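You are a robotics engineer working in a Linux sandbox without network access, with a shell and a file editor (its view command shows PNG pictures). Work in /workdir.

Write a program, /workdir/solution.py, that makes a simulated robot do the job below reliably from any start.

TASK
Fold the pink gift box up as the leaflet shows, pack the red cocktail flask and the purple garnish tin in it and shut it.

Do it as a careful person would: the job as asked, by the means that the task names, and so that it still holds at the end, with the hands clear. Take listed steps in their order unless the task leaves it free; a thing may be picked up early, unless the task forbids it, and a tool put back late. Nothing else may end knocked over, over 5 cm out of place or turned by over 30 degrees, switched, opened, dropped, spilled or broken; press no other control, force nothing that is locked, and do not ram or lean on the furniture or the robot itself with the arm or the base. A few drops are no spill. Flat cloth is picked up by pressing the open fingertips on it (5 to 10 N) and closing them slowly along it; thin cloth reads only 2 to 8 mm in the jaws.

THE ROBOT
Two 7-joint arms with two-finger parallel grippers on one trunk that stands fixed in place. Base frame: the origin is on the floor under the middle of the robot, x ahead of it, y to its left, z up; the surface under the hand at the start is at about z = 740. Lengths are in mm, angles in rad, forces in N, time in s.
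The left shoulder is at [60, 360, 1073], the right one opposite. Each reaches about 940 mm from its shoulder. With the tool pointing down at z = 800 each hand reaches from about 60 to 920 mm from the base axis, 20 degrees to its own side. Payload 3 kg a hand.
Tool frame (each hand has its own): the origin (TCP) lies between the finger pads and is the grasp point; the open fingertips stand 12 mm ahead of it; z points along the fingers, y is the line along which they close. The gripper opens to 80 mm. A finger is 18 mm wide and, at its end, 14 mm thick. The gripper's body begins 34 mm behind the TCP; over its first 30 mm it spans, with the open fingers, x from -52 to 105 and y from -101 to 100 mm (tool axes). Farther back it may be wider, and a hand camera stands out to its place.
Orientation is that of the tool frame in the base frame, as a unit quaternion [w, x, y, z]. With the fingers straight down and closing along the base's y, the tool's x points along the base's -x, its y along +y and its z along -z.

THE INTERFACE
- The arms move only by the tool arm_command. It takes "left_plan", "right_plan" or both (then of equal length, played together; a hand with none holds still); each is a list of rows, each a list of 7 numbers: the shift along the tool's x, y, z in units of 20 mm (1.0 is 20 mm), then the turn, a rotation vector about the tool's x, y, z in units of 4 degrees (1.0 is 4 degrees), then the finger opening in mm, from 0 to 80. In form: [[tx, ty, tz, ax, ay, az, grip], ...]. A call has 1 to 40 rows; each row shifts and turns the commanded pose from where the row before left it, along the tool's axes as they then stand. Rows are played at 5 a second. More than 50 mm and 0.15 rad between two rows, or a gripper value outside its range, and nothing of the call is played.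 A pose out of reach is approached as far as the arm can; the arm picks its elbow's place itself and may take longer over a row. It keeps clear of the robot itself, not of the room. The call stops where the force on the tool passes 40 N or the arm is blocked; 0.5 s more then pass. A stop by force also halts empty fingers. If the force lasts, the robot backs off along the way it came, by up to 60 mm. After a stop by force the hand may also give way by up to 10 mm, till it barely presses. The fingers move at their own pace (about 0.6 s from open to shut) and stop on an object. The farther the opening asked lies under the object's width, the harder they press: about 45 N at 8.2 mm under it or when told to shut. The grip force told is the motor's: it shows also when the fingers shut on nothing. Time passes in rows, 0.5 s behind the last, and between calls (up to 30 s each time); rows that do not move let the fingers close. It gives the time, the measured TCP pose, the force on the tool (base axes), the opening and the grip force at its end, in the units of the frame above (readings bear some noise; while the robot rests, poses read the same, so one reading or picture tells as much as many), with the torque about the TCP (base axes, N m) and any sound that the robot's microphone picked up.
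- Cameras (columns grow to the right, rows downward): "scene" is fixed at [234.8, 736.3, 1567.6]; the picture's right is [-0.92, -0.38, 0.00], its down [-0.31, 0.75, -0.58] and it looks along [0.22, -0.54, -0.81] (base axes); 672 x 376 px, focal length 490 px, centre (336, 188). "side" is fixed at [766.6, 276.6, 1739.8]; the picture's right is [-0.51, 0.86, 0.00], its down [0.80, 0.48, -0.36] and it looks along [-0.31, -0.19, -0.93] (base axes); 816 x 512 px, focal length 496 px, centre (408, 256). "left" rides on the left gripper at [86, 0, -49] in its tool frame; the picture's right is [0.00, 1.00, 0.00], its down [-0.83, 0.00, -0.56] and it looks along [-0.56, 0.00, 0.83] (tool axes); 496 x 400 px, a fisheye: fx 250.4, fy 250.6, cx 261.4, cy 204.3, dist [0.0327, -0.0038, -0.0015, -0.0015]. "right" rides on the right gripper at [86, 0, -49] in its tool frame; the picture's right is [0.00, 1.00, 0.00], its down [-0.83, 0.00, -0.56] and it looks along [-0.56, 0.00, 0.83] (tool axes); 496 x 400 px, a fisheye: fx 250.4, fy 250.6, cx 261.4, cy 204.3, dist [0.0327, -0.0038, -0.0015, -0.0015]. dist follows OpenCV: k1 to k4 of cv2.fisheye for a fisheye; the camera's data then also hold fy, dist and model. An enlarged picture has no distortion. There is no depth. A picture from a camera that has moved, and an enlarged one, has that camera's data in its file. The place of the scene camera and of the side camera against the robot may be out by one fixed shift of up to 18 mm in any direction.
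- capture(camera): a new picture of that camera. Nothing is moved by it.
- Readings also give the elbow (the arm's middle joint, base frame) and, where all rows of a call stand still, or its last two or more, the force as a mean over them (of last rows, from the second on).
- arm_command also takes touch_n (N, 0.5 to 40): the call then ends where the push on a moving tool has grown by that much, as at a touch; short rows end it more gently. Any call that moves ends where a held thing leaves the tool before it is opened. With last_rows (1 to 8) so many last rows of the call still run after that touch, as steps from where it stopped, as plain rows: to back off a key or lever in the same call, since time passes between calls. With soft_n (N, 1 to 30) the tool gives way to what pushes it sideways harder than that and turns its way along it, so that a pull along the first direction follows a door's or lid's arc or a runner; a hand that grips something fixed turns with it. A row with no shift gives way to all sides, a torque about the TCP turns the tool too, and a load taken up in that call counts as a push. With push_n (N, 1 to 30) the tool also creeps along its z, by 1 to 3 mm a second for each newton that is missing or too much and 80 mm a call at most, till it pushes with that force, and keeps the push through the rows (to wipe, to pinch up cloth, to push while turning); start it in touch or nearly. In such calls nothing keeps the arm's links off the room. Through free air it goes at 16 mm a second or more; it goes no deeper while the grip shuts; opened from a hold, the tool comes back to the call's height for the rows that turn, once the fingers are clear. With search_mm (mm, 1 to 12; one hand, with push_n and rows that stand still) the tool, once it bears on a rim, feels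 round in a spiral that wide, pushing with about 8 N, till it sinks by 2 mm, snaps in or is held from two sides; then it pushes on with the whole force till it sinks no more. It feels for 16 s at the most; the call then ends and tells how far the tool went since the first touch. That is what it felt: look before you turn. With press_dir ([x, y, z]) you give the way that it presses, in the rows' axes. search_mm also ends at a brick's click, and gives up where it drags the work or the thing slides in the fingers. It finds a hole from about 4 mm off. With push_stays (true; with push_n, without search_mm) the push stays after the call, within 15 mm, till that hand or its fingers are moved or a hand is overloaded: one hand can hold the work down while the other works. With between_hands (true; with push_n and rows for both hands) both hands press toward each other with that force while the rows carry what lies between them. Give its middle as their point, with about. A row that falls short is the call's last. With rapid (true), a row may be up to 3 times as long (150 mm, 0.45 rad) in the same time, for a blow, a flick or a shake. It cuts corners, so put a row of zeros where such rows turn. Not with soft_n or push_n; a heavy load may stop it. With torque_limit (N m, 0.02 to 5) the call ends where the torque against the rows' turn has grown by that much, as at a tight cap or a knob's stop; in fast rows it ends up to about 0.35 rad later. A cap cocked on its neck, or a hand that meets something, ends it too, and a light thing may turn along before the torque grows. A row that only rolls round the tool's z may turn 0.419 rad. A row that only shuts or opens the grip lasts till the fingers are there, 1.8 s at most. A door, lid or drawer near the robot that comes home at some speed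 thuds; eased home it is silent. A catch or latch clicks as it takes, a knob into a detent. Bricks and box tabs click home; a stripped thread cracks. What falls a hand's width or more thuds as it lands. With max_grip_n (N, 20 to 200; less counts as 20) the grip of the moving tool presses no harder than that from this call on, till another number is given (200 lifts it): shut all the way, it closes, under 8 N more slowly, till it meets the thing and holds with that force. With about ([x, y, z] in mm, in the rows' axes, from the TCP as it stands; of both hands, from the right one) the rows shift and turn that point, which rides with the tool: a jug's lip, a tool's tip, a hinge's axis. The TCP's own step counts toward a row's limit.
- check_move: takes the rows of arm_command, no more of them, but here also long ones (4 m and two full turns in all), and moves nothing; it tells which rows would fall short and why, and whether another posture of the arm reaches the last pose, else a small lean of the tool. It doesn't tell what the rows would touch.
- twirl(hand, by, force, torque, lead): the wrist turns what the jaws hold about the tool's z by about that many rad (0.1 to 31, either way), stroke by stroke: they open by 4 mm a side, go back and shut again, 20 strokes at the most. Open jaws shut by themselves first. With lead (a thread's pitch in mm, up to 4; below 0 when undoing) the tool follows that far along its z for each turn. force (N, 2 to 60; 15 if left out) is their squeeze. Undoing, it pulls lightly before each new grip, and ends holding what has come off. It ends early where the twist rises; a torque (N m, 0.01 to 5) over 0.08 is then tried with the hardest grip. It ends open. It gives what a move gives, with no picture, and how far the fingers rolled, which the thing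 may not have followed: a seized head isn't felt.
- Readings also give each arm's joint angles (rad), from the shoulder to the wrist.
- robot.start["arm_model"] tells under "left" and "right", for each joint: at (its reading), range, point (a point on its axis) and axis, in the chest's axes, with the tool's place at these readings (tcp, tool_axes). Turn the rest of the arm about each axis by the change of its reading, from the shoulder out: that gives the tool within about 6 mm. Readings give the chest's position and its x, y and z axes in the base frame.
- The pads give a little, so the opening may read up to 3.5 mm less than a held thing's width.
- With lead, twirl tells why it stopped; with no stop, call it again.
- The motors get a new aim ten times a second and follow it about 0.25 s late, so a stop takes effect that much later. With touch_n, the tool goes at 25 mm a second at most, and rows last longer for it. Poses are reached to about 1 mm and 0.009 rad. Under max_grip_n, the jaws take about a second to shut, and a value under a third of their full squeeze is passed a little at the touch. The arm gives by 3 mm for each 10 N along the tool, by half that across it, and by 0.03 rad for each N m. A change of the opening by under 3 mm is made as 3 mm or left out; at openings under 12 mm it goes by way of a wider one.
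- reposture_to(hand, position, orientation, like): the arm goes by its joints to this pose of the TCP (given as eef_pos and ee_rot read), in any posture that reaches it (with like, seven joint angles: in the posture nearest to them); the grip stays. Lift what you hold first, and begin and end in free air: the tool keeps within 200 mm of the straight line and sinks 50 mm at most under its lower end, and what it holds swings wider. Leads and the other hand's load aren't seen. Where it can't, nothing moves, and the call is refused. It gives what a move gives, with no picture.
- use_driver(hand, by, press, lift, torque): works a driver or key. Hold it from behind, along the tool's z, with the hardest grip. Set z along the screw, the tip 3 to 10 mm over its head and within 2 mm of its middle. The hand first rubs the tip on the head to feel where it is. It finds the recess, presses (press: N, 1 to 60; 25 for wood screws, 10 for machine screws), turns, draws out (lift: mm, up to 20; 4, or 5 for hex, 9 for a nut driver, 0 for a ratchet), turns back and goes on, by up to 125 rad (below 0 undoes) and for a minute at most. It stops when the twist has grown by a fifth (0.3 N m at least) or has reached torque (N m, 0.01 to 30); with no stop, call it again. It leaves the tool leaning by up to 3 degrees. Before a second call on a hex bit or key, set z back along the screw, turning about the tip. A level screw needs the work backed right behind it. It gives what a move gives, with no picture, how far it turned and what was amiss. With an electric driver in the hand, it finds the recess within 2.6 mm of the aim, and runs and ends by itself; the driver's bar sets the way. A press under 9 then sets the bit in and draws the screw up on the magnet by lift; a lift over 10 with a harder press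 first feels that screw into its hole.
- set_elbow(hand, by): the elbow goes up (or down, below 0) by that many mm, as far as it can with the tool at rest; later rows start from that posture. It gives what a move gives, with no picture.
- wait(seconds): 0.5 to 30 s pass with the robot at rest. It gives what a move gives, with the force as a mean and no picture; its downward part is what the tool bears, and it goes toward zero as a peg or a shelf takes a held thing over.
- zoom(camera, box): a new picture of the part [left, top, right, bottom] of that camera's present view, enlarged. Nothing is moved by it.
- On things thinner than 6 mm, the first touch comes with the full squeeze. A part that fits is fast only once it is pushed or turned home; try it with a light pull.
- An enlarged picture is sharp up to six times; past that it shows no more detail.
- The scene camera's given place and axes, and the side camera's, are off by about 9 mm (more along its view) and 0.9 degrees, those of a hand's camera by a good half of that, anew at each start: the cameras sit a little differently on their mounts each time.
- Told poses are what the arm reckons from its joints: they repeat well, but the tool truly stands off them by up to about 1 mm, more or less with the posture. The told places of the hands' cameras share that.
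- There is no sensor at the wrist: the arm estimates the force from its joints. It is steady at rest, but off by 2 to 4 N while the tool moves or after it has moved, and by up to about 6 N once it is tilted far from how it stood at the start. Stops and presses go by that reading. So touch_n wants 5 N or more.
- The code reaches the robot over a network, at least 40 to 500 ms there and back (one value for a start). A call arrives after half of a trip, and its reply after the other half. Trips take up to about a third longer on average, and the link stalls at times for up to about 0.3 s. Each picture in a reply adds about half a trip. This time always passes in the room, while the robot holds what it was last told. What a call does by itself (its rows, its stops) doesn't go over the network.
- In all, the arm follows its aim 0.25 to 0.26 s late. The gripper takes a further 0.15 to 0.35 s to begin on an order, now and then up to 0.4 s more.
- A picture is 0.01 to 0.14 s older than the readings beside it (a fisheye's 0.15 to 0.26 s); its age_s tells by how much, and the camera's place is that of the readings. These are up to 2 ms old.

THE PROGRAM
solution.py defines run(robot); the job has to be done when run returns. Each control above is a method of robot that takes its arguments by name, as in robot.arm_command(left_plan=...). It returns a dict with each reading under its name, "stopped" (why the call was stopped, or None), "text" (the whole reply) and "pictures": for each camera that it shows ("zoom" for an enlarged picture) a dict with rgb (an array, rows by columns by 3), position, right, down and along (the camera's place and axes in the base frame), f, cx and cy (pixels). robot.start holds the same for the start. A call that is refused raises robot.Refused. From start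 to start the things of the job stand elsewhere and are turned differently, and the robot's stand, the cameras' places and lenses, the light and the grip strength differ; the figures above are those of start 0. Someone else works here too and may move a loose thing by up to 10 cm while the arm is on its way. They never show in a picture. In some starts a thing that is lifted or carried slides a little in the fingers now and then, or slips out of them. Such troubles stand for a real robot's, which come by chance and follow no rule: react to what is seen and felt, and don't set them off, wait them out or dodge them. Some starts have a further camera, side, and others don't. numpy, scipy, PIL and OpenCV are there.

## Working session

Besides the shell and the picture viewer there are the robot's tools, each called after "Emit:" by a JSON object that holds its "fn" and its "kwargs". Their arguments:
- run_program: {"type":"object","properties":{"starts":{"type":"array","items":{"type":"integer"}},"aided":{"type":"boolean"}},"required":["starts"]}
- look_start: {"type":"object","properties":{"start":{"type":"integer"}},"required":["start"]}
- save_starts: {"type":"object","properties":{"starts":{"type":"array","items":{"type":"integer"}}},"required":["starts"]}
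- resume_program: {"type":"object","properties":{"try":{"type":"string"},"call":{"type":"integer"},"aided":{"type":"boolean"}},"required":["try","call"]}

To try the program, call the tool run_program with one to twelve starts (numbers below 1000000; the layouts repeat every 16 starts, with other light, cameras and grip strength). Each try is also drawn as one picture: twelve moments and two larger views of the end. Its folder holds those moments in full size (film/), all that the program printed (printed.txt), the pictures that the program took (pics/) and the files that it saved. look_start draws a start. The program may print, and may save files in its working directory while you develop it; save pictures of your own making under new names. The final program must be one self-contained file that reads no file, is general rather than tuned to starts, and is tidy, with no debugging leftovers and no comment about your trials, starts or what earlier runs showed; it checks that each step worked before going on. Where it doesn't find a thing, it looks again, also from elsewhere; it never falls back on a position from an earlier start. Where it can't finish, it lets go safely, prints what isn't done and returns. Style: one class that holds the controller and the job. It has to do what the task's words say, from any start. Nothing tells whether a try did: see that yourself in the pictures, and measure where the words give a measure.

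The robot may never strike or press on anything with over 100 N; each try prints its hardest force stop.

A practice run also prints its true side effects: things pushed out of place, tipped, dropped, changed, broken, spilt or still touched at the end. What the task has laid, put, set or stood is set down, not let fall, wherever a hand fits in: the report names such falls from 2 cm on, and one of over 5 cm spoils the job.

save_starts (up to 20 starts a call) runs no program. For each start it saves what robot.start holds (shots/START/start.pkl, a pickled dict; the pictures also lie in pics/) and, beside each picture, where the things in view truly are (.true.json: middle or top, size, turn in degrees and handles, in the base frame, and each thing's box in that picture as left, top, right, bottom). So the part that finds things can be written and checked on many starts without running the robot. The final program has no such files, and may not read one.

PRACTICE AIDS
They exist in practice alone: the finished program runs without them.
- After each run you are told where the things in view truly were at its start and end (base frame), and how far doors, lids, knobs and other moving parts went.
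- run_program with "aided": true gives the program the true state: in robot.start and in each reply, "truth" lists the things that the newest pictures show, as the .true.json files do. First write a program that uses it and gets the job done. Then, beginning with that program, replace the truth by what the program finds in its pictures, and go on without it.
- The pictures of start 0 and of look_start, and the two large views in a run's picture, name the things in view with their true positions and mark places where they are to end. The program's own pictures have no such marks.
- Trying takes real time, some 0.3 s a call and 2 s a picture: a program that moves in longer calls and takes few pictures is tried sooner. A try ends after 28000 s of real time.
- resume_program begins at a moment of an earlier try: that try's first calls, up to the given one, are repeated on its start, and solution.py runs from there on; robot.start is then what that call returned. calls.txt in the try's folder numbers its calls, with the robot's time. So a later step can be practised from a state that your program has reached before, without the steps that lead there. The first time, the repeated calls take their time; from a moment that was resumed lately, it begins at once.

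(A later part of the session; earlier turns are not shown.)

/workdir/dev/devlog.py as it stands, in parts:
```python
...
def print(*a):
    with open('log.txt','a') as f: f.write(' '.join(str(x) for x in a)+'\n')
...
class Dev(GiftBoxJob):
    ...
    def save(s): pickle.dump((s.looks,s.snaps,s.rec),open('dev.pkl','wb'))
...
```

View /workdir/runs/078_start131/film.png

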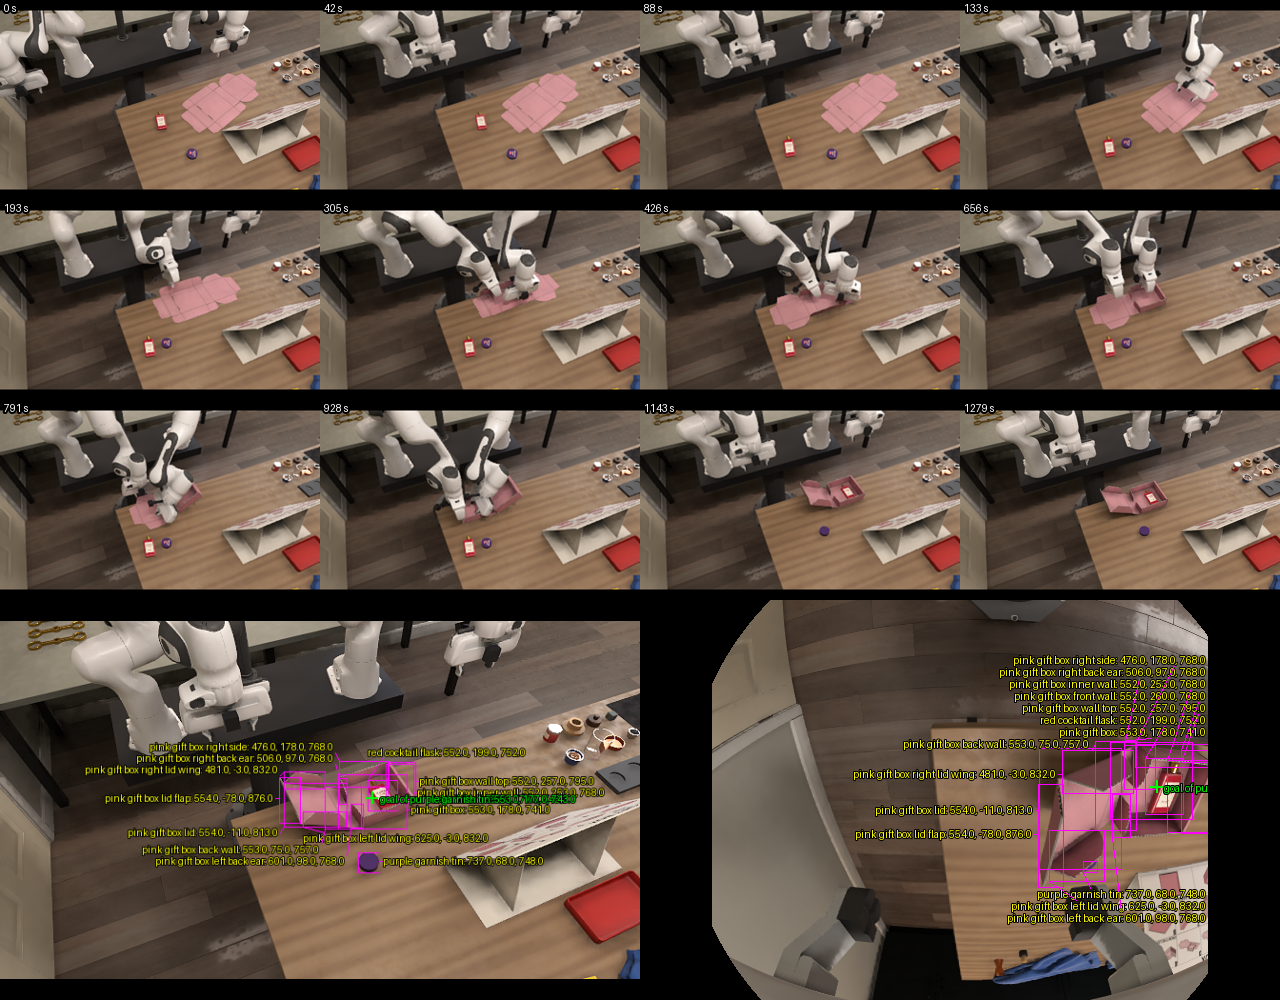

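```bash
cd /workdir && sed -n 1,345p src/e_job.py
```

```text
    # ------------------------------------------------------------ the flask and the tin

    @staticmethod
    def footprint(name, middle, heading):
        """Points that cover the flask or the tin as seen from above."""
        width, length = THINGS[name]
        grid = np.stack(np.meshgrid(np.linspace(-0.5, 0.5, 11) * length, np.linspace(-0.5, 0.5, 7) * width), -1)
        points = grid.reshape(-1, 2)
        if name == 'flask':
            points = np.vstack([points, [length / 2 + CAP / 2, 0], [length / 2 + CAP, 0]])
        else:
            points = points * np.minimum(1, width / 2 / (np.linalg.norm(points, axis=1, keepdims=True) + 1e-9))
        return middle + points @ rot(UP, heading)[:2, :2].T

    def room(self, name, points):
        """How far points are from the other thing."""
        others = [self.footprint(other, *found) for other, found in self.things.items() if other != name]
        return cdist(points, np.vstack(others)).min()

    @staticmethod
    def hand_meets(place, axes, box):
        """Whether an open hand would meet points of the box as it comes down to this pose."""
        x, y, z = ((box - place) @ axes).T
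        inward = np.array([*(SHOULDER['right'] - place[:2]), 0]) @ axes[:, :2]
        joint = 88 * inward / np.linalg.norm(inward)
        wrist = (np.hypot(x - joint[0], y - joint[1]) < 58) & (z < -150)
        body = (np.abs(x) < 40) & (np.abs(y) < 106) & (z < -30)
        camera = (x > -58) & (x < 110) & (np.abs(y) < 45) & (z < -30)
        fingers = (np.abs(x) < 12) & (np.abs(y) < 56) & (z < TIP)
        return np.any(wrist | body | camera | fingers)

    def hand_fits(self, name, place, axes, box):
        """Whether there is room for an open hand at this pose beside the box and the other thing."""
        tips = [(place + axes @ [0, sign * 45, TIP])[:2] for sign in (1, -1)]
        return not self.hand_meets(place, axes, box) and self.room(name, tips) > 10

    def grips(self, hand, name, middle, heading, box, lean=0, height=HIGH_GRIP):
        """The poses in which a hand fits round a thing that lies there, the handiest first."""
        away = (middle - SHOULDER[hand]) / np.linalg.norm(middle - SHOULDER[hand])
        headings = (heading, heading + 180) if name == 'flask' else range(0, 360, 15)
        liked, slant = away if lean else unit(200), unit(lean)[1]
        for camera in sorted(headings, key=lambda h: -unit(h) @ liked):
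            axes = rot(UP, camera) @ rot((0, 1, 0), -lean) @ upright(0)
            place = [*(middle + 6 * slant * unit(camera)), TABLE + height + PAD_HALF * slant] - axes[:, 2] * TIP
            if (not lean or unit(camera) @ away > 0.5) and self.hand_fits(name, place, axes, box):
                yield place, axes

    def inside(self, name, middle, heading):
        """Whether a thing that lies there is within the walls of the box."""
        local = (self.footprint(name, middle, heading) - self.at(0, 0, 0)[:2]) @ self.axes[:2, :2]
        return bool(np.all(np.abs(local) < 80))

    def at_station(self, folds):
        """The outline of the box as it will stand where it is folded."""
        return self.outline({**self.state, **dict(zip(POSE, [*self.station, 90])), **folds})

    def leeway(self, name, middle, heading):
        """How far a thing that lies there is from the card at its station; 0 where the box is to slide."""
        points, card = self.footprint(name, middle, heading), self.at_station({})
        hull = cv2.convexHull(card[card[:, 2] < TABLE + 45, :2].astype(np.float32))
        beside = -max(cv2.pointPolygonTest(hull, point, True) for point in points.tolist())
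        if beside <= 0:
            return beside
        poses = np.linspace([self.state[key] for key in POSE], [*self.station, 180 - 90 * self.facing], 10)[1:]
        swept = np.vstack([self.outline({**self.state, **dict(zip(POSE, pose))}) for pose in poses])
        return beside if cdist(points, swept[swept[:, 2] < TABLE + 45, :2]).min() > 6 else 0

    def handy(self, name, middle, heading):
        """Whether the right hand will be able to take a thing from there while the lid stands open."""
        return (np.linalg.norm(middle - SHOULDER['right']) < REACH
                and any(self.grips('right', name, middle, heading, self.at_station(OPEN_BOX) + [10, -10, 0])))

    def grasp(self, hand, name, leans=(0,), height=HIGH_GRIP):
        """A pose in which a hand reaches a thing with its fingertips at this height, or None."""
        for lean in leans:
            poses = self.grips(hand, name, *self.things[name], self.outline(self.state), lean, height)
            for place, axes in islice(poses, 4):
                beyond = place + [*(place[:2] - SHOULDER[hand]) / 200, 0]
                if self.feasible((hand, next(self.routes(hand, (beyond, axes), 76)))):
                    return place, axes
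        return None

    def pick(self, hand, name, leans=(0,), height=HIGH_GRIP):
        """Take a thing up off the table, looking again on the way down; gives the pose it was taken in."""
        for _ in range(4):
            pose = self.grasp(hand, name, leans, height)
            if pose is None:
                raise RuntimeError(f'the {name} is out of reach')
            self.travel(hand, (pose[0] + UP * 100, pose[1]), 76)
            if self.find(name, hand) > 12:
                continue
            place, axes = self.grasp(hand, name, leans, height) or pose
            if Rotation.from_matrix(axes.T @ pose[1]).magnitude() > 0.6:
                continue
            self.move(hand, [(place + UP * 100, axes), (place + UP * 30, axes)], step=25, rest=2)
            if self.find(name, hand) > 8 or self.aim[hand][0][2] > place[2] + 50:
                continue
            self.move(hand, [(place, axes)], step=5, touch_n=12)
            if abs(self.grip(hand, 40) - THINGS[name][0]) > 5:
                self.let_go(hand, 76)
                raise RuntimeError(f'the fingers missed the {name}')
            self.move(hand, [(place + UP * 15, axes)], step=8)
            return place, axes
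        raise RuntimeError(f'the {name} does not stay in one place')

    def haul(self, hand, name, goal, corners=()):
        """Carry the held thing to a pose by the lowest free way: straight, or by the last of these corners."""
        def free(place, axes):
            under = (np.linalg.norm(box[:, :2] - place[:2], axis=1) < SWEEP[name]) & (box[:, 2] > place[2] - 22)
            return not under.any() and not self.hand_meets(place, axes, box)
        box = self.outline(self.state) + UP * 12
        start, axes = self.aim[hand]
        turn = self.heading(hand, goal[1]) - self.heading(hand, axes)
        for height, count in product(range(45, 250, 20), range(len(corners) + 1)):
            stops = [[*stop[:2], TABLE + TIP + height] for stop in (start, *corners[len(corners) - count:], goal[0])]
            line = np.vstack([np.linspace(a, b, 8, endpoint=False) for a, b in zip(stops, stops[1:])] + stops[-1:])
            way = [(place, rot(UP, turn * ramp(k, 0, 8)) @ axes) for k, place in enumerate(line)]
            if all(free(*pose) for pose in way) and self.feasible((hand, way + [goal])):
                return self.move(hand, way + [goal], rest=2)
        return self.travel(hand, goal, self.opening[hand])

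    def put(self, hand, pose, opening):
        """Lower the held thing until it stands, and let it go."""
        place, axes = pose
        self.move(hand, [(np.array([*place[:2], self.aim[hand][0][2]]), axes)])
        try:
            self.move(hand, [(place + UP * 4, axes)], step=5, touch_n=10)
        except RuntimeError:
            if self.aim[hand][0][2] > place[2] + 12:
                raise
        else:
            self.move(hand, [(place - UP * 0.5, axes)], step=1.5, rest=1)
        self.grip(hand, opening)
        self.rise(hand, 70)

    def lay_down(self, hand, name, place, axes):
        """Carry the held thing to a pose on the table and leave it there."""
        self.haul(hand, name, (place + UP * 15, axes))
        self.put(hand, (place, axes), 76)

    def bring(self, hand, name, source, deliver):
        """Deliver the held thing; if that fails with the thing still in hand, put it back."""
        try:
            deliver()
        except RuntimeError:
            if self.opening[hand] < THINGS[name][0] and self.width(hand) > 44:
                self.lay_down(hand, name, *source)
            raise

    def free_spots(self, hand, name):
        """Places on the bare table where a thing is out of the way, and its turn there; the best first."""
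        middle, heading = self.things[name]
        wood = np.max([self.plan_view(view, 'wood') for view in next(self.overviews())], 0)
        bare = cv2.erode((wood > 0.5).astype(np.uint8), np.ones((5, 5), np.uint8))
        own, corner = self.footprint(name, middle, heading), np.array([self.edge, self.table_end])
        reach = max(REACH, np.linalg.norm(middle - SHOULDER[hand]))
        spots = [np.array([x, y]) for x in np.arange(corner[0], 900, 10) for y in np.arange(corner[1], 200, 10)]
        spots = sorted((spot for spot in spots if np.linalg.norm(spot - SHOULDER[hand]) < reach),
                       key=lambda spot: np.linalg.norm(spot - middle))

        def suits(spot):
            points = self.footprint(name, spot, heading + turn)
            if np.linalg.norm(spot - SHOULDER['right']) > REACH - 2 * spare or np.any(points < corner + 12 + spare):
                return False
            rows, columns = ((points - np.array(AREA)[:, 0]) / CELL).round().astype(int).T
            return (np.all((bare[rows, columns] > 0) | (cdist(points, own).min(1) < 35))
                    and self.room(name, points) > 20 + spare
                    and self.leeway(name, spot, heading + turn) > LEEWAY + 3 + spare
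                    and (not handy or self.handy(name, spot, heading + turn)))
        demands = (True,) if self.leeway(name, middle, heading) > LEEWAY else (True, False)
        for handy, spare, turn in product(demands, (16, 8, 0), (0, 45, -45, 90) if name == 'flask' else (0,)):
            yield from ((spot, turn) for spot in islice(filter(suits, spots), 1))

    def set_aside(self, name):
        """Move a thing over the table to a better place, if there is one."""
        def moved(pose):
            place, axes = self.swung(pose, np.array([*self.things[name][0], 0]), UP, turn)
            return place + [*(spot - self.things[name][0]), 0], axes
        self.park()
        hand, pose = next(((hand, pose) for hand in HANDS[::-1] if (pose := self.grasp(hand, name, LEANS, LOW_GRIP))),
                          (None, None))
        if pose is None:
            if name == 'flask':     # the tin may leave no room for the fingers
                self.set_aside('tin')
            raise RuntimeError(f'the {name} is out of reach')
        for spot, turn in self.free_spots(hand, name):
            goal = moved(pose)
            if (self.hand_fits(name, *goal, self.outline(self.state))
                    and self.feasible((hand, next(self.routes(hand, goal, 76))))):
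                source = self.pick(hand, name, LEANS, LOW_GRIP)
                self.bring(hand, name, source, lambda: self.lay_down(hand, name, *moved(source)))
                self.rise(hand, 30)
                self.find(name, hand)
                self.park('left')
                return

    def slot(self, name, sign):
        """Where a thing goes in the box, and the hand's azimuth; sign tells which end the cap is at."""
        if name == 'flask':
            return (20, -sign * CAP / 2), 90
        grid = [(u, v) for u in range(-40, 41, 10) for v in range(-40, 41, 10)]
        for spot in sorted(grid, key=lambda p: np.hypot(p[0] + 40, p[1])):
            middle = self.at(*spot, 0)[:2]
            flask = self.footprint('flask', *self.things['flask'])
            for azimuth in (15, 90):
                across = unit(azimuth + 90) * (59 + PAD_THICK) / 2
                tips = np.array([spot + across, spot - across])
                clear = cdist([self.at(*tip, 0)[:2] for tip in tips], flask).min() > 12
                if clear and np.abs(tips).max() < 62 and cdist([middle], flask).min() > 29:
                    return spot, azimuth
        raise RuntimeError('there is no room for the tin in the box')

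    def pack(self, name):
        """Lay a thing in the open box."""
        self.release()
        if self.tries:
            self.find(name)
        if self.inside(name, *self.things[name]):
            return
        if not self.grasp('right', name):
            self.square_up(shift=110)
            self.set_aside(name)
        self.square_up()
        self.look('left')
        source = self.pick('right', name)
        spot, azimuth = self.slot(name, np.sign(unit(self.things[name][1]) @ source[1][:2, 0]))

        def deliver():
            round_lid = [self.at(u, -82 - SWEEP[name], 0) for u in (-330, -130)]
            self.haul('right', name, self.tool((*spot, 85), azimuth), round_lid)
            if self.observe('left') > 25:
                raise RuntimeError('the box has been moved')
            self.put('right', self.tool((*spot, 11.5), azimuth), 59)
        self.bring('right', name, source, deliver)
        self.move('right', [(*self.tool((*spot, 130), azimuth), 80)], rest=2)
        self.find(name)

    # ------------------------------------------------------------ the job

    def calibration_views(self):
        """Pictures of the flat blank by both hands, from several heights and sides."""
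        over = {}
        for hand, u in zip(HANDS, sorted((60 * self.facing, -230 * self.facing), reverse=True)):
            out = self.at(u, 0, 0)[:2] - [30, 0] - SHOULDER[hand]
            over[hand] = np.array([*(SHOULDER[hand] + out * min(1, 730 / np.linalg.norm(out))), TABLE])
        for heading, height in ((180, 230), (255, 150), (180, 100), (105, 150)):
            self.play({hand: [(over[hand] + UP * height, upright(heading), 80.0)] for hand in HANDS}, rest=2)
            yield from (self.capture(hand) for hand in HANDS)

    def survey(self):
        """Find the blank and the table, and learn from the blank how the cameras sit on the hands."""
        self.state.update(dict.fromkeys(MOUNT, 0.0))
        loose = {'x': 20.0, 'y': 20.0, 'yaw': 5.0, **MOUNT}
        for wide in self.overviews():
            rough = self.search_table(wide, self.state)
            if self.refine(wide, rough, loose, (20, 14, 9, 5, 3))[3] > 0.7:
                break
        else:
            raise RuntimeError('the blank is not to be seen')
        self.state = rough
        views = list(self.calibration_views())
        state = self.refine(views, rough, loose, (20, 14, 9, 5, 3, 3))[0]
        if any(self.refine([view], state, {'x': 0.1}, (3,))[3] < 0.75 for view in views):
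            raise RuntimeError('the pictures of the blank do not agree')
        self.state = state
        self.edge, self.table_end = self.find_table(wide + views[:4])
        self.things = {name: found for name in THINGS if (found := self.find_thing(wide + views[:4], name))}

    def choose_station(self):
        """Choose where to fold the box: by the table's edge, in reach and, if it can be, clear of the things."""
        x = self.edge + 91
        farthest = min(np.sqrt(REACH ** 2 - (x + 45) ** 2) - 285, np.sqrt(REACH ** 2 - (x - 50) ** 2) - 390)
        roomy = 0.3 * x + 15        # farther left, the left forearm would be in the right hand's way
        places = [np.array([x, min(y, farthest)]) for y in roomy + np.arange(0, 31, 10)]
        for self.station in places + places[:1]:
            if not self.awkward():
                break

    def hindering(self):
        """The things that are in the way, the worst first."""
        leeway = {name: self.leeway(name, *self.things[name]) for name in THINGS}
        return sorted((name for name in THINGS if leeway[name] < LEEWAY), key=leeway.get)

    def awkward(self):
        """The things that are in the way, and then those that could not be packed from where they lie."""
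        return list(dict.fromkeys(self.hindering() + [n for n in THINGS if not self.handy(n, *self.things[n])]))

    def make_room(self):
        """Look where the things lie now, and move those that lie awkwardly."""
        self.release()
        self.park()
        for name in THINGS:
            self.find(name)
        for name in self.awkward():
            self.set_aside(name)
        if self.hindering():
            raise RuntimeError(f'the {self.hindering()[0]} is still in the way')

    def stand_clear(self):
        """Take both hands off the work, the holding one last."""
        for hand in sorted(HANDS, key=lambda name: name == self.holder):
            try:
                if hand == self.holder:
                    self.release()
                elif self.aim[hand][0][2] < TABLE + 120 or self.opening[hand] == 0:
                    self.let_go(hand, back=20)
            except RuntimeError as trouble:
                print(f'The {hand} hand does not come free: {trouble}')
        self.park()

    def step(self, what, action, done=None, panels=(), tries=4):
        """Do something until the pictures show that it is done; after trouble, start from a fresh look."""
        for self.tries in range(tries):
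            try:
                if done is None or not done():
                    action()
                if done is None or done():
                    return
                print(f'{what}: not done yet')
            except RuntimeError as trouble:
                print(f'{what}: {trouble}')
                self.stand_clear()
                if self.station is not None:
                    self.find_box(self.side(1), *panels)
        raise RuntimeError(f'could not {what}')

    def fold_step(self, what, action, least, *panels):
        """A step that is done once these panels stand at that angle or more."""
        self.step(what, action, lambda: all(self.state[name] >= least for name in panels), panels)

    def prepare(self):
        self.step('survey the table', self.survey)
        for name in set(THINGS) - set(self.things):
            self.find(name)
        self.choose_station()
        if self.awkward():
            self.step('make room', self.make_room, tries=7)

    def fold_sides(self):
        self.fold_step('raise the near side', self.raise_near_side, 32, self.side(1))
        self.fold_step('raise the far side', self.raise_far_side, 32, self.side(-1))
        self.fold_step('set the sides upright', self.set_sides, 66, self.side(1), self.side(-1))
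        self.step('turn the blank round', self.turn_round, lambda: self.facing > 0)
```

```bash
cd /workdir && grep -n "left the tool" runs/078_start131/calls.txt | cut -c1-300; tail -190 runs/078_start131/calls.txt | cut -c1-170 | head -120; ls runs/078_start131/pics | grep png | tail -40 | tr '\n' ' '
```

```text
678 1096.8 s check_move
679 1097.0 s check_move
680 1097.3 s check_move
681 1097.5 s check_move
682 1097.7 s check_move
683 1099.8 s arm_command
684 1100.1 s check_move
685 1100.4 s check_move
686 1100.6 s check_move
687 1100.9 s check_move
688 1101.3 s check_move
689 1103.0 s arm_command
690 1103.2 s capture
691 1103.6 s capture
692 1104.0 s check_move
693 1105.2 s reposture_to
694 1105.5 s check_move
695 1109.8 s arm_command
696 1110.1 s capture
697 1111.3 s arm_command
698 1112.5 s arm_command
699 1113.9 s arm_command
700 1114.2 s check_move
701 1118.2 s arm_command
702 1119.9 s arm_command
703 1120.2 s capture
704 1120.5 s capture
705 1121.1 s capture
706 1121.6 s check_move
707 1121.9 s check_move
708 1122.2 s check_move
709 1122.4 s check_move
710 1122.6 s check_move
711 1124.8 s arm_command
712 1125.0 s check_move
713 1125.3 s check_move
714 1125.5 s check_move
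715 1125.8 s check_move
716 1126.0 s check_move
717 1127.8 s arm_command
718 1128.0 s capture
719 1128.4 s capture
720 1128.8 s check_move
721 1129.1 s check_move
722 1133.4 s arm_command
723 1133.6 s capture
724 1134.9 s arm_command
725 1136.0 s arm_command
726 1137.4 s arm_command
727 1137.6 s check_move
728 1141.6 s arm_command
729 1143.3 s arm_command
730 1143.6 s capture
731 1144.0 s capture
732 1144.6 s capture
733 1145.0 s check_move
734 1145.2 s check_move
735 1145.5 s check_move
736 1145.7 s check_move
737 1145.9 s check_move
738 1148.1 s arm_command
739 1148.4 s check_move
740 1148.6 s check_move
741 1148.9 s check_move
742 1149.2 s check_move
743 1149.4 s check_move
744 1151.1 s arm_command
745 1151.4 s capture
746 1151.8 s capture
747 1152.2 s check_move
748 1152.4 s check_move
749 1156.8 s arm_command
750 1157.0 s capture
751 1158.2 s arm_command
752 1159.4 s arm_command
753 1160.8 s arm_command
754 1161.0 s check_move
755 1164.9 s arm_command
756 1166.7 s arm_command
757 1166.9 s capture
758 1167.2 s capture
759 1168.0 s capture
760 1168.4 s check_move
761 1168.6 s check_move
762 1168.9 s check_move
763 1169.1 s check_move
764 1169.4 s check_move
765 1171.5 s arm_command
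766 1171.8 s check_move
767 1172.0 s check_move
768 1172.3 s check_move
769 1172.5 s check_move
770 1172.7 s check_move
771 1174.5 s arm_command
772 1174.8 s capture
773 1175.2 s capture
774 1175.5 s check_move
775 1175.8 s check_move
776 1180.2 s arm_command
777 1180.4 s capture
778 1181.9 s arm_command
779 1183.7 s arm_command
780 1183.9 s check_move
781 1186.4 s arm_command
782 1187.3 s arm_command
783 1188.9 s arm_command
784 1190.2 s arm_command
785 1190.5 s check_move
786 1193.6 s arm_command
787 1193.8 s capture
788 1194.4 s capture
789 1194.8 s check_move
790 1195.1 s check_move
791 1195.3 s check_move
792 1195.6 s check_move
793 1196.9 s reposture_to
794 1197.1 s check_move
795 1201.3 s arm_command
796 1203.0 s arm_command
797 1203.2 s capture
732_left.png 733_right.png 734_right.png 747_left.png 748_right.png 753_left.png 760_left.png 761_right.png 762_right.png 775_left.png 776_right.png 780_left.png 788_left.png 789_right.png 790_right.png 803_left.png 804_right.png 808_left.png 815_left.png 816_right.png 817_right.png 830_left.png 831_right.png 835_left.png 845_left.png 846_left.png 855_left.png 856_right.png 858_right.png 862_left.png 863_right.png 871_left.png 888_left.png 897_left.png 898_right.png 903_left.png 913_left.png 914_left.png 924_left.png 925_right.png 
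```

```bash
cd /workdir && cat src/b2_things.py; sed -n 345,420p src/e_job.py
```

```text
    # ------------------------------------------------------------ table, flask and tin

    def find_table(self, views):
        """Where the table's near edge (x) and its right end (y) are."""
        rise_x = rise_y = 0
        for view in views:
            orange = self.plan_view(view, 'orange')
            known = (self.plan_view(view, 'usable') > 0.99) & (self.plan_view(view, 'pink') < 0.1)
            rise_x = rise_x + (orange[2:] - orange[:-2]) * (known[2:] & known[:-2])
            rise_y = rise_y + (orange[:, 2:] - orange[:, :-2]) * (known[:, 2:] & known[:, :-2])
        x, y = (np.arange(*span, CELL)[1:-1] for span in AREA)
        row = np.argmax(rise_x.sum(1) * (x < self.state['x']))
        column = np.argmax(rise_y[row:row + 80].sum(0) * (y < self.state['y'] - 150))
        return x[row], y[column]

    def patches(self, view, name):
        """Middle, size and heading of each patch on the table that has the colour of the flask or the tin."""
        colour = self.plan_view(view, name, THING_HEIGHT / 2, FINE_CELL)
        for level in (0.5, 0.8, 1.1):       # pink card in shadow is nearly as red as the flask
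            patch = cv2.morphologyEx((colour > level).astype(np.uint8), cv2.MORPH_CLOSE, np.ones((7, 7), np.uint8))
            for contour in cv2.findContours(patch, cv2.RETR_LIST, cv2.CHAIN_APPROX_SIMPLE)[0]:
                if cv2.contourArea(contour, True) < 0:      # an outer edge, not that of a hole
                    corners = contour[:, 0, ::-1] * FINE_CELL + [AREA[0][0], AREA[1][0]]
                    middle, size, heading = cv2.minAreaRect(corners.astype(np.float32))
                    yield np.array(middle, float), np.sort(size) + FINE_CELL, heading + 90 * (size[1] > size[0])

    def find_thing(self, views, name):
        """Middle and heading of the flask's or the tin's body, or None if no view shows it.

        The flask has a white label, and it heads toward its golden cap.
        """
        def along(key, distances):
            sites = [[*(middle + distance * unit(heading)), TABLE + THING_HEIGHT] for distance in distances]
            return read(view[key], self.project(view, np.array(sites))).mean()
        best, found = 30.0, None
        cap = THINGS[name][1] / 2 + np.array([7, 11, 15])
        for view in views:
            eye = self.camera(view)[0]
            for middle, size, heading in self.patches(view, name):
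                smear = np.linalg.norm(middle - eye[:2]) * THING_HEIGHT / (eye[2] - TABLE)
                excess = size - THINGS[name]
                doubt = np.abs(excess - np.clip(excess, 0, smear)).sum() * 1.5 + smear / 2
                if (doubt < best and np.linalg.norm(middle - SHOULDER['right']) < REACH + 170
                        and (name == 'tin' or along('flask', range(-15, 16, 5)) < 0.25)):
                    best, found = doubt, (middle, heading + 180 * (along('yellow', -cap) > along('yellow', cap)))
        return found


    def fold_ears(self):
        for su, kind in ((1, 'front ear'), (-1, 'back ear')):
            for sv in (-1, 1):
                name = part(kind, sv)
                self.fold_step(f'fold in a {kind}', lambda: self.fold_ear(name, su, sv), 66, name)

    def fold_front(self):
        self.fold_step('raise the front wall', self.raise_front, 30, 'front')
        self.step('lock the front wall', self.roll_front, lambda: self.clicks and self.state['front'] > 80, STRIP)

    def fold_back(self):
        self.step('make room', self.make_room, tries=7)
        self.step('raise the back wall', self.raise_back, lambda: self.state['back'] >= 30, COVER)
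        for sv in (1, -1, 1):
            name = part('wing', sv)
            self.step('fold in a wing', lambda: self.crease_wing(sv), lambda: self.state[name] >= 85, (*COVER, name))
        self.step('fold in the flap', self.crease_flap, lambda: self.state['flap'] >= 35, COVER)
        self.step('set the box on its base', lambda: self.rock(False), lambda: not self.state['tipped'], COVER)
        self.step('raise the back wall again', self.raise_back, lambda: self.state['back'] >= 30, COVER)
        self.step('press the front wall home', self.seat_front)

    def pack_things(self):
        for name in THINGS:
            self.step(f'pack the {name}', lambda: self.pack(name), lambda: self.inside(name, *self.things[name]),
                      tries=7)

    def shut_box(self):
        self.step('shut the lid', self.shut_lid, lambda: self.lid_slope() < 5 and abs(self.state['back'] - 90) < 9,
                  COVER)

    def run(self):
        """Go through the stages; whatever happens, end with the hands clear."""
        stages = [('finding the things', self.prepare), ('the sides', self.fold_sides),
                  ('the ears', self.fold_ears), ('the front wall', self.fold_front),
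                  ('the back wall and the lid', self.fold_back), ('packing', self.pack_things),
                  ('shutting the box', self.shut_box)]
        try:
            while stages:
                stages[0][1]()
                stages.pop(0)
            print('The box is folded, packed and shut.')
        except (RuntimeError, ValueError, IndexError, cv2.error) as trouble:
            print(f'Stopped: {trouble}. Not done: {", ".join(what for what, _ in stages)}.')
        try:
            self.stand_clear()
        except RuntimeError as trouble:
            print(f'The hands stay where they are: {trouble}')


def run(robot):
    GiftBoxJob(robot).run()
```

```bash
cd /workdir && sed -n 615,682p runs/078_start131/calls.txt | awk '{printf "%s:%s:%s  ", $1,$2,$4}'; echo; ls runs/078_start131/pics | grep png | tail -62 | head -24| tr '\n' ' '; echo; sed -n 1,400p src/c_move.py
```

```text
615:1026.3:capture  616:1026.7:check_move  617:1028.7:arm_command  618:1029.0:capture  619:1031.1:arm_command  620:1032.7:arm_command  621:1033.8:arm_command  622:1034.0:check_move  623:1035.5:arm_command  624:1035.7:check_move  625:1039.9:arm_command  626:1040.1:check_move  627:1043.8:arm_command  628:1045.6:arm_command  629:1045.8:capture  630:1046.2:capture  631:1047.0:capture  632:1047.4:check_move  633:1049.5:arm_command  634:1051.2:arm_command  635:1051.5:capture  636:1051.9:capture  637:1052.3:check_move  638:1052.5:check_move  639:1052.7:check_move  640:1053.0:check_move  641:1053.2:check_move  642:1053.5:check_move  643:1057.8:arm_command  644:1058.0:capture  645:1059.5:arm_command  646:1061.1:arm_command  647:1061.3:check_move  648:1063.8:arm_command  649:1064.8:arm_command  650:1066.4:arm_command  651:1067.7:arm_command  652:1068.0:check_move  653:1071.1:arm_command  654:1071.3:capture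  655:1072.7:reposture_to  656:1072.9:check_move  657:1077.0:arm_command  658:1077.3:check_move  659:1077.6:check_move  660:1077.8:check_move  661:1078.0:check_move  662:1079.7:arm_command  663:1080.0:capture  664:1080.3:capture  665:1080.7:check_move  666:1081.0:check_move  667:1085.3:arm_command  668:1085.5:capture  669:1086.7:arm_command  670:1087.9:arm_command  671:1089.2:arm_command  672:1089.5:check_move  673:1093.5:arm_command  674:1095.2:arm_command  675:1095.4:capture  676:1095.8:capture  677:1096.4:capture  678:1096.8:check_move  679:1097.0:check_move  680:1097.3:check_move  681:1097.5:check_move  682:1097.7:check_move  
617_left.png 622_right.png 630_right.png 633_left.png 644_left.png 648_right.png 651_right.png 657_left.png 664_right.png 666_left.png 670_right.png 673_right.png 685_left.png 686_right.png 687_right.png 691_left.png 692_right.png 700_left.png 710_left.png 719_left.png 720_right.png 724_left.png 732_left.png 733_right.png 
    # ------------------------------------------------------------ arms

    def call(self, control, **arguments):
        """Use one of the robot's controls and keep its readings."""
        try:
            reply = getattr(self.robot, control)(**arguments)
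        except self.robot.Refused as refusal:
            raise RuntimeError(f'the robot refused: {refusal}') from refusal
        if 'left_eef_pos' in reply:
            self.reading = reply
            self.clicks += sum(line.count('click') for line in reply['text'].splitlines() if line.startswith('heard'))
        return reply

    def pose(self, hand):
        """Measured place and turn of a tool."""
        w, x, y, z = self.reading[hand + '_ee_rot']
        return np.array(self.reading[hand + '_eef_pos'], float), Rotation.from_quat([x, y, z, w]).as_matrix()

    def force(self, hand):
        return np.array(self.reading.get(hand + '_mean force', self.reading[hand + '_ft_force']))

    def width(self, hand):
        return self.reading[hand + '_gripper_width']

    def tip_height(self, hand):
        """How far the lowest edge of a hand's fingertips is above the table."""
        place, axes = self.pose(hand)
        reach = np.abs(axes[2, :2]) @ [PAD_HALF, (self.width(hand) + PAD_THICK) / 2]
        return place[2] + TIP * axes[2, 2] - reach - TABLE

    def rows(self, hand, way, step, turn, gradual=False):
        """Rows that take a hand along a way of (place, turn) or (place, turn, opening).

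        The fingers move at the start of each leg or, if gradual, in steps along it.
        """
        (place, axes), opening, rows = self.aim[hand], self.opening[hand], []
        for goal, goal_axes, *change in way:
            before, opening = opening, change[0] if change else opening
            spin = Rotation.from_matrix(axes.T @ goal_axes).as_rotvec()
            count = max(1, int(np.ceil(max(np.linalg.norm(goal - place) / step, np.linalg.norm(spin) / turn))))
            for left in range(count)[::-1]:
                lag = gradual * 4 * int((before - opening) * left / count / 4)
                rows.append([*(axes.T @ (goal - place) / count / 20), *(np.degrees(spin) / count / 4), opening + lag])
                axes = axes @ Rotation.from_rotvec(spin / count).as_matrix()
            place, axes = goal, goal_axes
        return [[float(value) for value in row] for row in rows], opening

    def play(self, ways, step=40.0, turn=0.14, rest=0, gradual=False, **options):
        """Move hands along their ways together, then rest for some rows; raises if they are stopped."""
        plans = {}
        for hand, way in ways.items():
            plans[hand], self.opening[hand] = self.rows(hand, way, step, turn, gradual)
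            self.aim[hand] = way[-1][:2] if way else self.aim[hand]
        length = max(map(len, plans.values())) + rest
        for hand, plan in plans.items():
            plan += [[0.0] * 6 + [float(self.opening[hand])]] * (length - len(plan))
        for first in range(0, length, 40):
            try:
                reply = self.call('arm_command', **options,
                                  **{hand + '_plan': plan[first:first + 40] for hand, plan in plans.items()})
                if reply['stopped']:    # both hands start anew from where they are
                    self.aim = {hand: self.pose(hand) for hand in HANDS}
                if reply['stopped'] or 'out of reach' in reply['text']:
                    raise RuntimeError(reply['stopped'] or 'a pose is out of reach')
            except RuntimeError:
                self.aim.update({hand: self.pose(hand) for hand in ways})
                raise

    def move(self, hand, way, **options):
        self.play({hand: way}, **options)

    def grip(self, hand, opening):
        """Open or shut the fingers; gives how far apart they end."""
        self.opening[hand] = opening
        self.move(hand, [], rest=2)
        return self.width(hand)

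    def dwell(self, seconds):
        self.call('wait', seconds=seconds)

    def feasible(self, *legs):
        """Whether the arms can follow these (hand, way) legs, one hand after the other."""
        for step, turn in ((50, 0.15), (100, 0.3), (250, 0.7), (1000, 1.5)):
            parts = [self.rows(hand, way, step, turn)[0] for hand, way in legs]
            if sum(map(len, parts)) <= 40:
                break
        plans = {hand + '_plan': [row if other == hand else [0.0] * 6 + [float(self.opening[hand])]
                                  for (other, _), rows in zip(legs, parts) for row in rows]
                 for hand, _ in legs}
        return not any('short' in key for key in self.call('check_move', **plans))

    @staticmethod
    def heading(hand, axes):
        """Where a hand's camera points round the vertical, counted within the range of its wrist."""
        low = -55 if hand == 'left' else 55
        return (np.degrees(np.arctan2(axes[1, 0] + axes[0, 1], axes[0, 0] - axes[1, 1])) - low) % 360 + low

    def routes(self, hand, goal, opening, lowest=130.0):
        """Ways to a pose over the top of the box: straight, then by the hand's own side."""
        top = max(TABLE + lowest, self.outline(self.state)[:, 2].max() + 60)
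        own = self.axes[:, 0] * (1 if hand == 'left' else -1)

        def raised(pose, extra=0.0):
            return np.array([*pose[0][:2], max(pose[0][2], top + extra)]), pose[1]

        def aside(pose):
            return pose[0] + own * max(0, 200 - own @ (pose[0] - self.at(0, 0, 0))), pose[1]

        def across(start, end):
            first, last = self.heading(hand, start[1]), self.heading(hand, end[1])
            halfway = [((start[0] + end[0]) / 2, upright((first + last) / 2))] if abs(first - last) > 100 else []
            return [(*pose, opening) for pose in halfway + [end]]
        for extra in (0, 80):
            start, end = raised(self.aim[hand], extra), raised(goal, extra)
            yield [start, *across(start, end), goal]
            yield [start, aside(start), *across(aside(start), aside(end)), end, goal]

    def straighten(self, hand):
        """Bring an elbow, which wanders as the arm moves, to where it keeps the arm clear of the other one."""
        for _ in range(7):
            joints, place = np.array(self.reading[hand + '_joint angles']), self.pose(hand)[0]
            twist = joints[2] - self.elbows[hand]
            free = place[2] > TABLE + 90 and np.linalg.norm(place - self.pose(OTHER[hand])[0]) > 200
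            if abs(twist) < 0.15 or not free:
                return
            like = joints + np.clip(twist, -0.5, 0.5) * np.array([np.cos(joints[1]), 0, -1, 0, 0, 0, 0])
            if np.linalg.norm(place - PARK[hand]) < 20 and abs(twist) > 0.6:
                like = self.home.get(hand, like)
            with suppress(RuntimeError):
                self.call('reposture_to', hand=hand, position=place.tolist(),
                          orientation=list(self.reading[hand + '_ee_rot']), like=like.tolist())
            self.aim[hand] = self.pose(hand)

    @contextmanager
    def elbow_at(self, hand, angle):
        """Keep an elbow farther in or out than usual for a while."""
        self.elbows[hand] = angle
        try:
            yield
        finally:
            self.elbows[hand] = ELBOW_OUT[hand]
        self.straighten(hand)

    @contextmanager
    def elbow_low(self, hand):
        """Keep an elbow out and down for a while, which turns the wrist's motor away from the other arm."""
        with self.elbow_at(hand, 0.8):
            self.straighten(hand)
            self.call('set_elbow', hand=hand, by=LOW_ELBOW - self.reading[hand + '_elbow'][2])
            self.aim[hand], self.elbows[hand] = self.pose(hand), self.reading[hand + '_joint angles'][2]
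            yield

    def travel(self, hand, goal, opening=80.0, **options):
        """Go to a pose in free air by the first route that is open; a twisted arm goes by its place of rest."""
        twisted = abs(self.reading[hand + '_joint angles'][2]) > max(1.1, self.elbows[hand] + 0.5)
        if twisted and self.width(hand) < self.opening[hand] + 5 and goal[0] is not PARK[hand]:
            with suppress(RuntimeError):
                self.park(hand)
        self.straighten(hand)
        for way in self.routes(hand, goal, opening, **options):
            if self.feasible((hand, way)):
                self.move(hand, way, rest=2)
                self.aim[hand] = self.pose(hand)
                return
        raise RuntimeError(f'the {hand} hand finds no way')

    def rise(self, hand, height):
        """Take the load off a hand and lift it straight up."""
        place, axes = self.pose(hand)[0], self.aim[hand][1]
        self.move(hand, [(place, axes), (place + UP * height, axes)])

    def let_go(self, hand, opening=36.0, back=35.0, up=60.0):
        """Open the fingers, draw them back along themselves and lift the hand away."""
        self.move(hand, [(self.pose(hand)[0], self.aim[hand][1])])
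        self.grip(hand, max(opening, self.opening[hand]))
        place, axes = self.aim[hand]
        place = place - axes[:, 2] * back
        outward = self.axes[:, 0] * -(axes[:, 2] @ self.axes[:, 0])     # the way it leans, from the other hand
        self.move(hand, [(place, axes), (place + (UP + 2 * outward) * up, axes)])

    def release(self):
        """The holding hand lets the card go."""
        hand, self.holder = self.holder, None
        if hand and self.pinching:
            self.let_go(hand)
            if self.state['inner'] < 80:    # only the locked front keeps the wall from springing back
                self.state[self.side(1)] = min(self.state[self.side(1)], 76.0)
        elif hand:
            self.rise(hand, 90)

    def park(self, *hands):
        """Take hands up to their places of rest."""
        for hand in hands or sorted(HANDS, key=lambda name: -self.aim[name][0][2]):
            if np.linalg.norm(self.aim[hand][0] - PARK[hand]) > 20:
                self.travel(hand, (PARK[hand], DOWN))
                self.home.setdefault(hand, np.array(self.reading[hand + '_joint angles']))

    # ------------------------------------------------------------ poses at the box

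    @property
    def facing(self):
        """1 while the front of the box points to the robot's left, else -1."""
        return 1 if unit(self.state['yaw'])[1] >= 0 else -1

    @property
    def axes(self):
        """The box's axes, turned so that u points to the robot's left and v toward it."""
        return rot(UP, self.state['yaw'] + 90 * (1 - self.facing))

    def at(self, u, v, z):
        return np.array([self.state['x'], self.state['y'], TABLE]) + self.axes @ np.array([u, v, z], float)

    def side(self, sv):
        """Name of the near (1) or the far (-1) side wall."""
        return part('side', sv * self.facing)

    def tool(self, point, azimuth, lean_u=0.0, lean_v=0.0, spot=(0, 0, TIP)):
        """The pose that puts a spot of the tool on a point of the box.

        The camera points along the azimuth (0 is +u); the wrist leans toward +u and +v.
        """
        axes = self.axes @ rot((1, 0, 0), -lean_v) @ rot((0, 1, 0), lean_u) @ upright(azimuth)
        return self.at(*point) - axes @ np.array(spot, float), axes

    def on_tips(self, point, azimuth, lean):
        """The pose whose lowest edge of the fingertips is at a point."""
        slope = self.tool(point, azimuth, lean)[1][2, 0]
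        return self.tool(point, azimuth, lean, spot=(-PAD_HALF * np.sign(round(slope, 2)), 0, TIP))

    def along_u(self, u, z, lean, offset, v=0.0):
        """The pose with the fingers closing along u and this offset from between their tips at (u, z)."""
        sign = np.sign(self.tool((0, 0, 0), 90, lean)[1][:, 1] @ self.axes[:, 0])
        return self.tool((u, v, z), 90, lean, spot=(0, sign * offset, TIP))

    def astride(self, u, azimuth, angle, radius, lean=0.0):
        """The pose astride the near side wall when that stands at an angle."""
        v, z = np.array([SIDE_V, CREASE_Z]) + radius * unit(angle)
        pose = self.tool((u, v, z), azimuth, lean, 90 - angle, (0, 0, 0))
        return self.pitched(pose, -END_U, -self.state['back'] * self.state['tipped'])

    @staticmethod
    def swung(pose, centre, axis, degrees):
        """A pose turned about an axis through a centre."""
        turn = rot(axis, degrees)
        return centre + turn @ (pose[0] - centre), turn @ pose[1]

    def pitched(self, pose, u, degrees):
        """A pose turned about a line across the box, on the table; the lid end goes up."""
        return self.swung(pose, self.at(u, 0, 0), self.axes[:, 1], degrees)

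    # ------------------------------------------------------------ looking

    def capture(self, hand):
        return self.make_view(hand, self.call('capture', camera=hand)['pictures'][hand])

    def fit(self, views, state, panels=()):
        """Fit the box's pose and folds to views; gives the state, or None if they do not bear it out."""
        spread = {'x': 8.0, 'y': 8.0, 'yaw': 3.0}
        spread.update({name: 2.0 for name in PANELS if state[name] > 10})
        spread.update({name: 3.0 for name, cue in (('lid', 'back'), ('pitch', 'pitch')) if state[cue] > 10})
        for last in (False, True):
            fitted = self.scan(views, self.refine(views, state, spread, (14, 9, 5))[0], panels)
            fitted, _, count, share = self.refine(views, fitted, {**spread, **dict.fromkeys(panels, 5.0)}, (5, 3, 3))
            if count >= 25 and share >= (0.66 if count >= 40 else 0.85):
                return fitted
            if not last:
                state = self.slide(views, state)
        return None

    def observe(self, hand, *panels):
        """Measure the box, above all these panels, from where a hand is; gives how far it had moved."""
        state = self.fit([self.capture(hand)], self.state, panels)
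        if state is None:
            raise RuntimeError('the box does not look as it should')
        moved = np.hypot(state['x'] - self.state['x'], state['y'] - self.state['y'])
        moved += 2 * abs(state['yaw'] - self.state['yaw'])
        self.state = state
        return moved

    def viewpoint(self, hand, end=False):
        """The pose at a hand's own end of the box from which it sees the work."""
        if hand == 'left':
            return self.tool((210, 20, 140), 0)
        if end:
            return self.tool((-390, 40, 140), 135)
        if self.state['back'] < 8:
            return self.tool((-200, 20, 140), 180)
        rocking = self.state['tipped'] or self.state['flap'] < 35       # this takes the left hand far over
        return self.tool((-300 if rocking else -200, 70, 260), 90)

    def look(self, hand, *panels, end=False):
        """Take a hand to its viewpoint, the other one out of its way, and measure the box."""
        viewpoint, other = self.viewpoint(hand, end), OTHER[hand]
        if other != self.holder and np.linalg.norm(viewpoint[0] - self.aim[other][0]) < 150:
            self.travel(other, self.viewpoint(other))
        if np.linalg.norm(viewpoint[0] - self.aim[hand][0]) > 15:
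            self.travel(hand, viewpoint)
        self.observe(hand, *panels)

    def approach(self, hand, goal, opening):
        """Travel to a pose over the box and make sure that the box is still there."""
        self.travel(hand, goal, opening)
        if self.observe(hand) > 25:
            raise RuntimeError('the box has been moved')

    def overviews(self):
        """Pairs of pictures of the table from above, each from other places."""
        self.park()
        for shift in ((0, 0, 0), (120, -120, 40), (60, 120, 40), (-70, 0, 80)):
            self.play({hand: [(LOOKOUT[hand] + shift, DOWN)] for hand in HANDS}, rest=2)
            yield [self.capture(hand) for hand in HANDS]

    def find_box(self, *panels):
        """Find the box again from above, wherever it is and whether or not it lies on its lid."""
        guesses = [self.state]
        if 'back' in panels and 20 < self.state['back'] < 70:
            guesses.append({**self.state, 'tipped': not self.state['tipped']})
        for views in self.overviews():
            fits = [self.fit(views, guess, panels) or self.fit(views, self.search_table(views, guess), panels)
                    for guess in guesses]
            if any(fits):
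                self.state = max(filter(None, fits), key=lambda state: self.agreement(views, state))
                return
        raise RuntimeError('the box is not to be seen')

    def find(self, name, hand='right'):
        """Find the flask or the tin, first from where a hand is."""
        found = self.find_thing([self.capture(hand)], name)
        if not found:
            found = next(filter(None, (self.find_thing(views, name) for views in self.overviews())), None)
        if not found:
            raise RuntimeError(f'the {name} is not to be seen')
        moved = np.linalg.norm(found[0] - self.things[name][0]) if name in self.things else np.inf
        self.things[name] = found
        return moved
```

```bash
cd /workdir && grep -n "def " src/b_see.py src/d_hold.py src/a2_init.py | cut -c1-150; cat dev/clean.py | head -60
```

```text
src/b_see.py:3:    def make_view(self, hand, picture):
src/b_see.py:30:    def unhidden(self, view):
src/b_see.py:43:    def camera(self, view, state=None):
src/b_see.py:48:    def project(self, view, points, state=None):
src/b_see.py:58:    def plan_view(self, view, key, height=0.0, cell=CELL):
src/b_see.py:66:    def panel_frames(state):
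src/b_see.py:82:    def outline(self, state, lift=0.0):
src/b_see.py:87:    def render(self, view, state):
src/b_see.py:99:    def visible_edges(self, view, state):
src/b_see.py:115:    def agreement(self, views, state, grooves=False):
src/b_see.py:125:    def match_edges(self, view, state, span):
src/b_see.py:144:        def covered(offset):
src/b_see.py:175:    def refine(self, views, state, spread, spans=(9, 5, 3, 3)):
src/b_see.py:186:            def misfit(guess):
src/b_see.py:205:    def slide(self, views, state, steps=(12, 6, 3)):
src/b_see.py:218:    def scan(self, views, state, names):
src/b_see.py:220:        def best(group, step):
src/b_see.py:224:        def merit(guess):
src/b_see.py:237:    def search_table(self, views, state):
src/d_hold.py:3:    def press(self, hand, spot, azimuth, lean, opening, level=2.8):
src/d_hold.py:5:        def above(height):
src/d_hold.py:25:    def pinch_side(self, hand, u, azimuth, radius=47.0, lean=0.0):
src/d_hold.py:27:        def goal(back):
src/d_hold.py:39:    def swing_side(self, hand, u, azimuth, first, last, radius=47.0, lean=0.0):
src/d_hold.py:45:    def clamp(self, hand, hold=None):
src/d_hold.py:57:    def carry(self, hand, centre, goal, degrees, step=15.0):
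src/d_hold.py:69:    def rock(self, tipped):
src/d_hold.py:86:    def square_up(self, shift=0.0):
src/d_hold.py:88:        def askew():
src/d_hold.py:116:    def turn_round(self):
src/d_hold.py:135:    def fold(self, hand, name, crease, out, along, azimuth, length, opening, top, seconds, spread=None):
src/d_hold.py:146:        def finger(which, distance, height, roll=0.0, lead=0.0):
src/d_hold.py:152:        def bent(angle):
src/d_hold.py:177:    def prise(self, hand, finger, length, opening):
src/d_hold.py:201:    def first_holds(self):
src/d_hold.py:211:    def raise_near_side(self):
src/d_hold.py:223:    def raise_far_side(self):
src/d_hold.py:232:    def set_sides(self):
src/d_hold.py:249:    def fold_ear(self, name, su, sv):
src/d_hold.py:259:        def behind(angle, gap=0.0):
src/d_hold.py:276:    def raise_front(self):
src/d_hold.py:293:    def on_strip(self, rim, inner, radius, lean, gap=None):
src/d_hold.py:303:    def insist(action, *arguments, **options):
src/d_hold.py:310:    def squeeze(self, pose, step=4.0):
src/d_hold.py:313:    def bend_rim(self):
src/d_hold.py:327:    def catch_strip(self):
src/d_hold.py:334:    def lock_tabs(self):
src/d_hold.py:357:    def roll_front(self):
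src/d_hold.py:373:    def raise_back(self):
src/d_hold.py:380:        def held(pitch):
src/d_hold.py:383:        def behind(angle, radius, slant=37):
src/d_hold.py:421:    def hold_lid(self, v, opening):
src/d_hold.py:433:    def crease_wing(self, sv):
src/d_hold.py:444:    def crease_flap(self):
src/d_hold.py:450:    def seat_front(self):
src/d_hold.py:457:    def lid_slope(self):
src/d_hold.py:461:    def on_lid(self, slope, rear=None, lean=25.0):
src/d_hold.py:472:    def bring_lid_over(self):
src/d_hold.py:474:        def behind(slope, opening):
src/d_hold.py:499:    def lower_lid(self):
src/d_hold.py:511:    def tuck_flap(self):
src/d_hold.py:513:        def tip_at(u, z):
src/d_hold.py:516:        def on_flap(angle, radius, gap=0.0):
src/d_hold.py:532:    def shut_lid(self):
src/a2_init.py:8:    def __init__(self, robot):
# clean.py: helpers to look again at the pictures of a clean run. open_run(RUN) -> (s, F, view)
import sys,pickle,glob,json,os,numpy as np,cv2
sys.path.insert(0,'/workdir/dev')
from PIL import Image
from relook import G,R,draw
def pic(f):
    p={k:np.array(v) if isinstance(v,list) else v for k,v in json.load(open(f[:-3]+'json')).items()}; p['rgb']=np.array(Image.open(f).convert('RGB')); return p
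def tool(p):
    A=np.column_stack([p[k] for k in('right','down','along')])@np.array([[0,1,0],[-.83,0,-.56],[-.56,0,.83]]); U,_,V=np.linalg.svd(A); A=U@V
    return p['position']-A@[86,0,-49],A
class J(G['GiftBoxJob']):
    def refine(s,*a,**k):
        r=super().refine(*a,**k); s.q=r[2:]; return r
def open_run(run):
    d=glob.glob(f'/workdir/runs/{run}*')[0]
    caps=[int(l.split()[0]) for l in open(d+'/calls.txt') if l.strip().endswith('capture')]
    files=[f for f in sorted(glob.glob(d+'/pics/*.png'),key=lambda f:int(os.path.basename(f).split('_')[0])) if not os.path.basename(f).startswith('000')]
    F=dict(zip(caps,files)); s=J(R)
    def view(f,other):
        s.pose=lambda h: other; return s.make_view(f.split('_')[-1][:-4],pic(f))
    V=[view(f,tool(pic(files[i^1]))) for i,f in enumerate(files[:10])]
    loose={'x':20.,'y':20.,'yaw':5.,**G['MOUNT']}
    s.state=s.refine(V[2:],s.search_table(V[:2],s.state),loose,(20,14,9,5,3,3))[0]
    s.edge,s.table_end=s.find_table(V[:6])
    return s,F,view
def built(s,**k):
    s.state={**s.state,**dict.fromkeys(G['PANELS'],90.),'back':40.,'lid':0.,'flap':0.,'wing+':0.,'wing-':0.,'back ear+':85.,'back ear-':85.,'yaw':90.,**k}
```

```bash
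cd /workdir && cat > /tmp/m131.py <<'E'
import glob,os
from PIL import Image,ImageDraw
d='/workdir/runs/078_start131'
caps=[int(l.split()[0]) for l in open(d+'/calls.txt') if l.strip().endswith('capture')]
files=[f for f in sorted(glob.glob(d+'/pics/*.png'),key=lambda f:int(os.path.basename(f).split('_')[0])) if not os.path.basename(f).startswith('000')]
print(len(caps),len(files))
F=dict(zip(caps,files))
sel=[c for c in caps if 600<=c<=706]
print(sel)
W=Image.new('RGB',(5*372,((len(sel)+4)//5)*300))
for i,c in enumerate(sel):
    im=Image.open(F[c]).convert('RGB').resize((372,300)); ImageDraw.Draw(im).text((4,4),f'{c} {os.path.basename(F[c])}',fill='yellow'); W.paste(im,(i%5*372,i//5*300))
W.save('/tmp/m131.png')
E
python3 /tmp/m131.py
```

```text
146 146
[602, 609, 611, 615, 618, 629, 630, 631, 635, 636, 644, 654, 663, 664, 668, 675, 676, 677, 690, 691, 696, 703, 704, 705]
```

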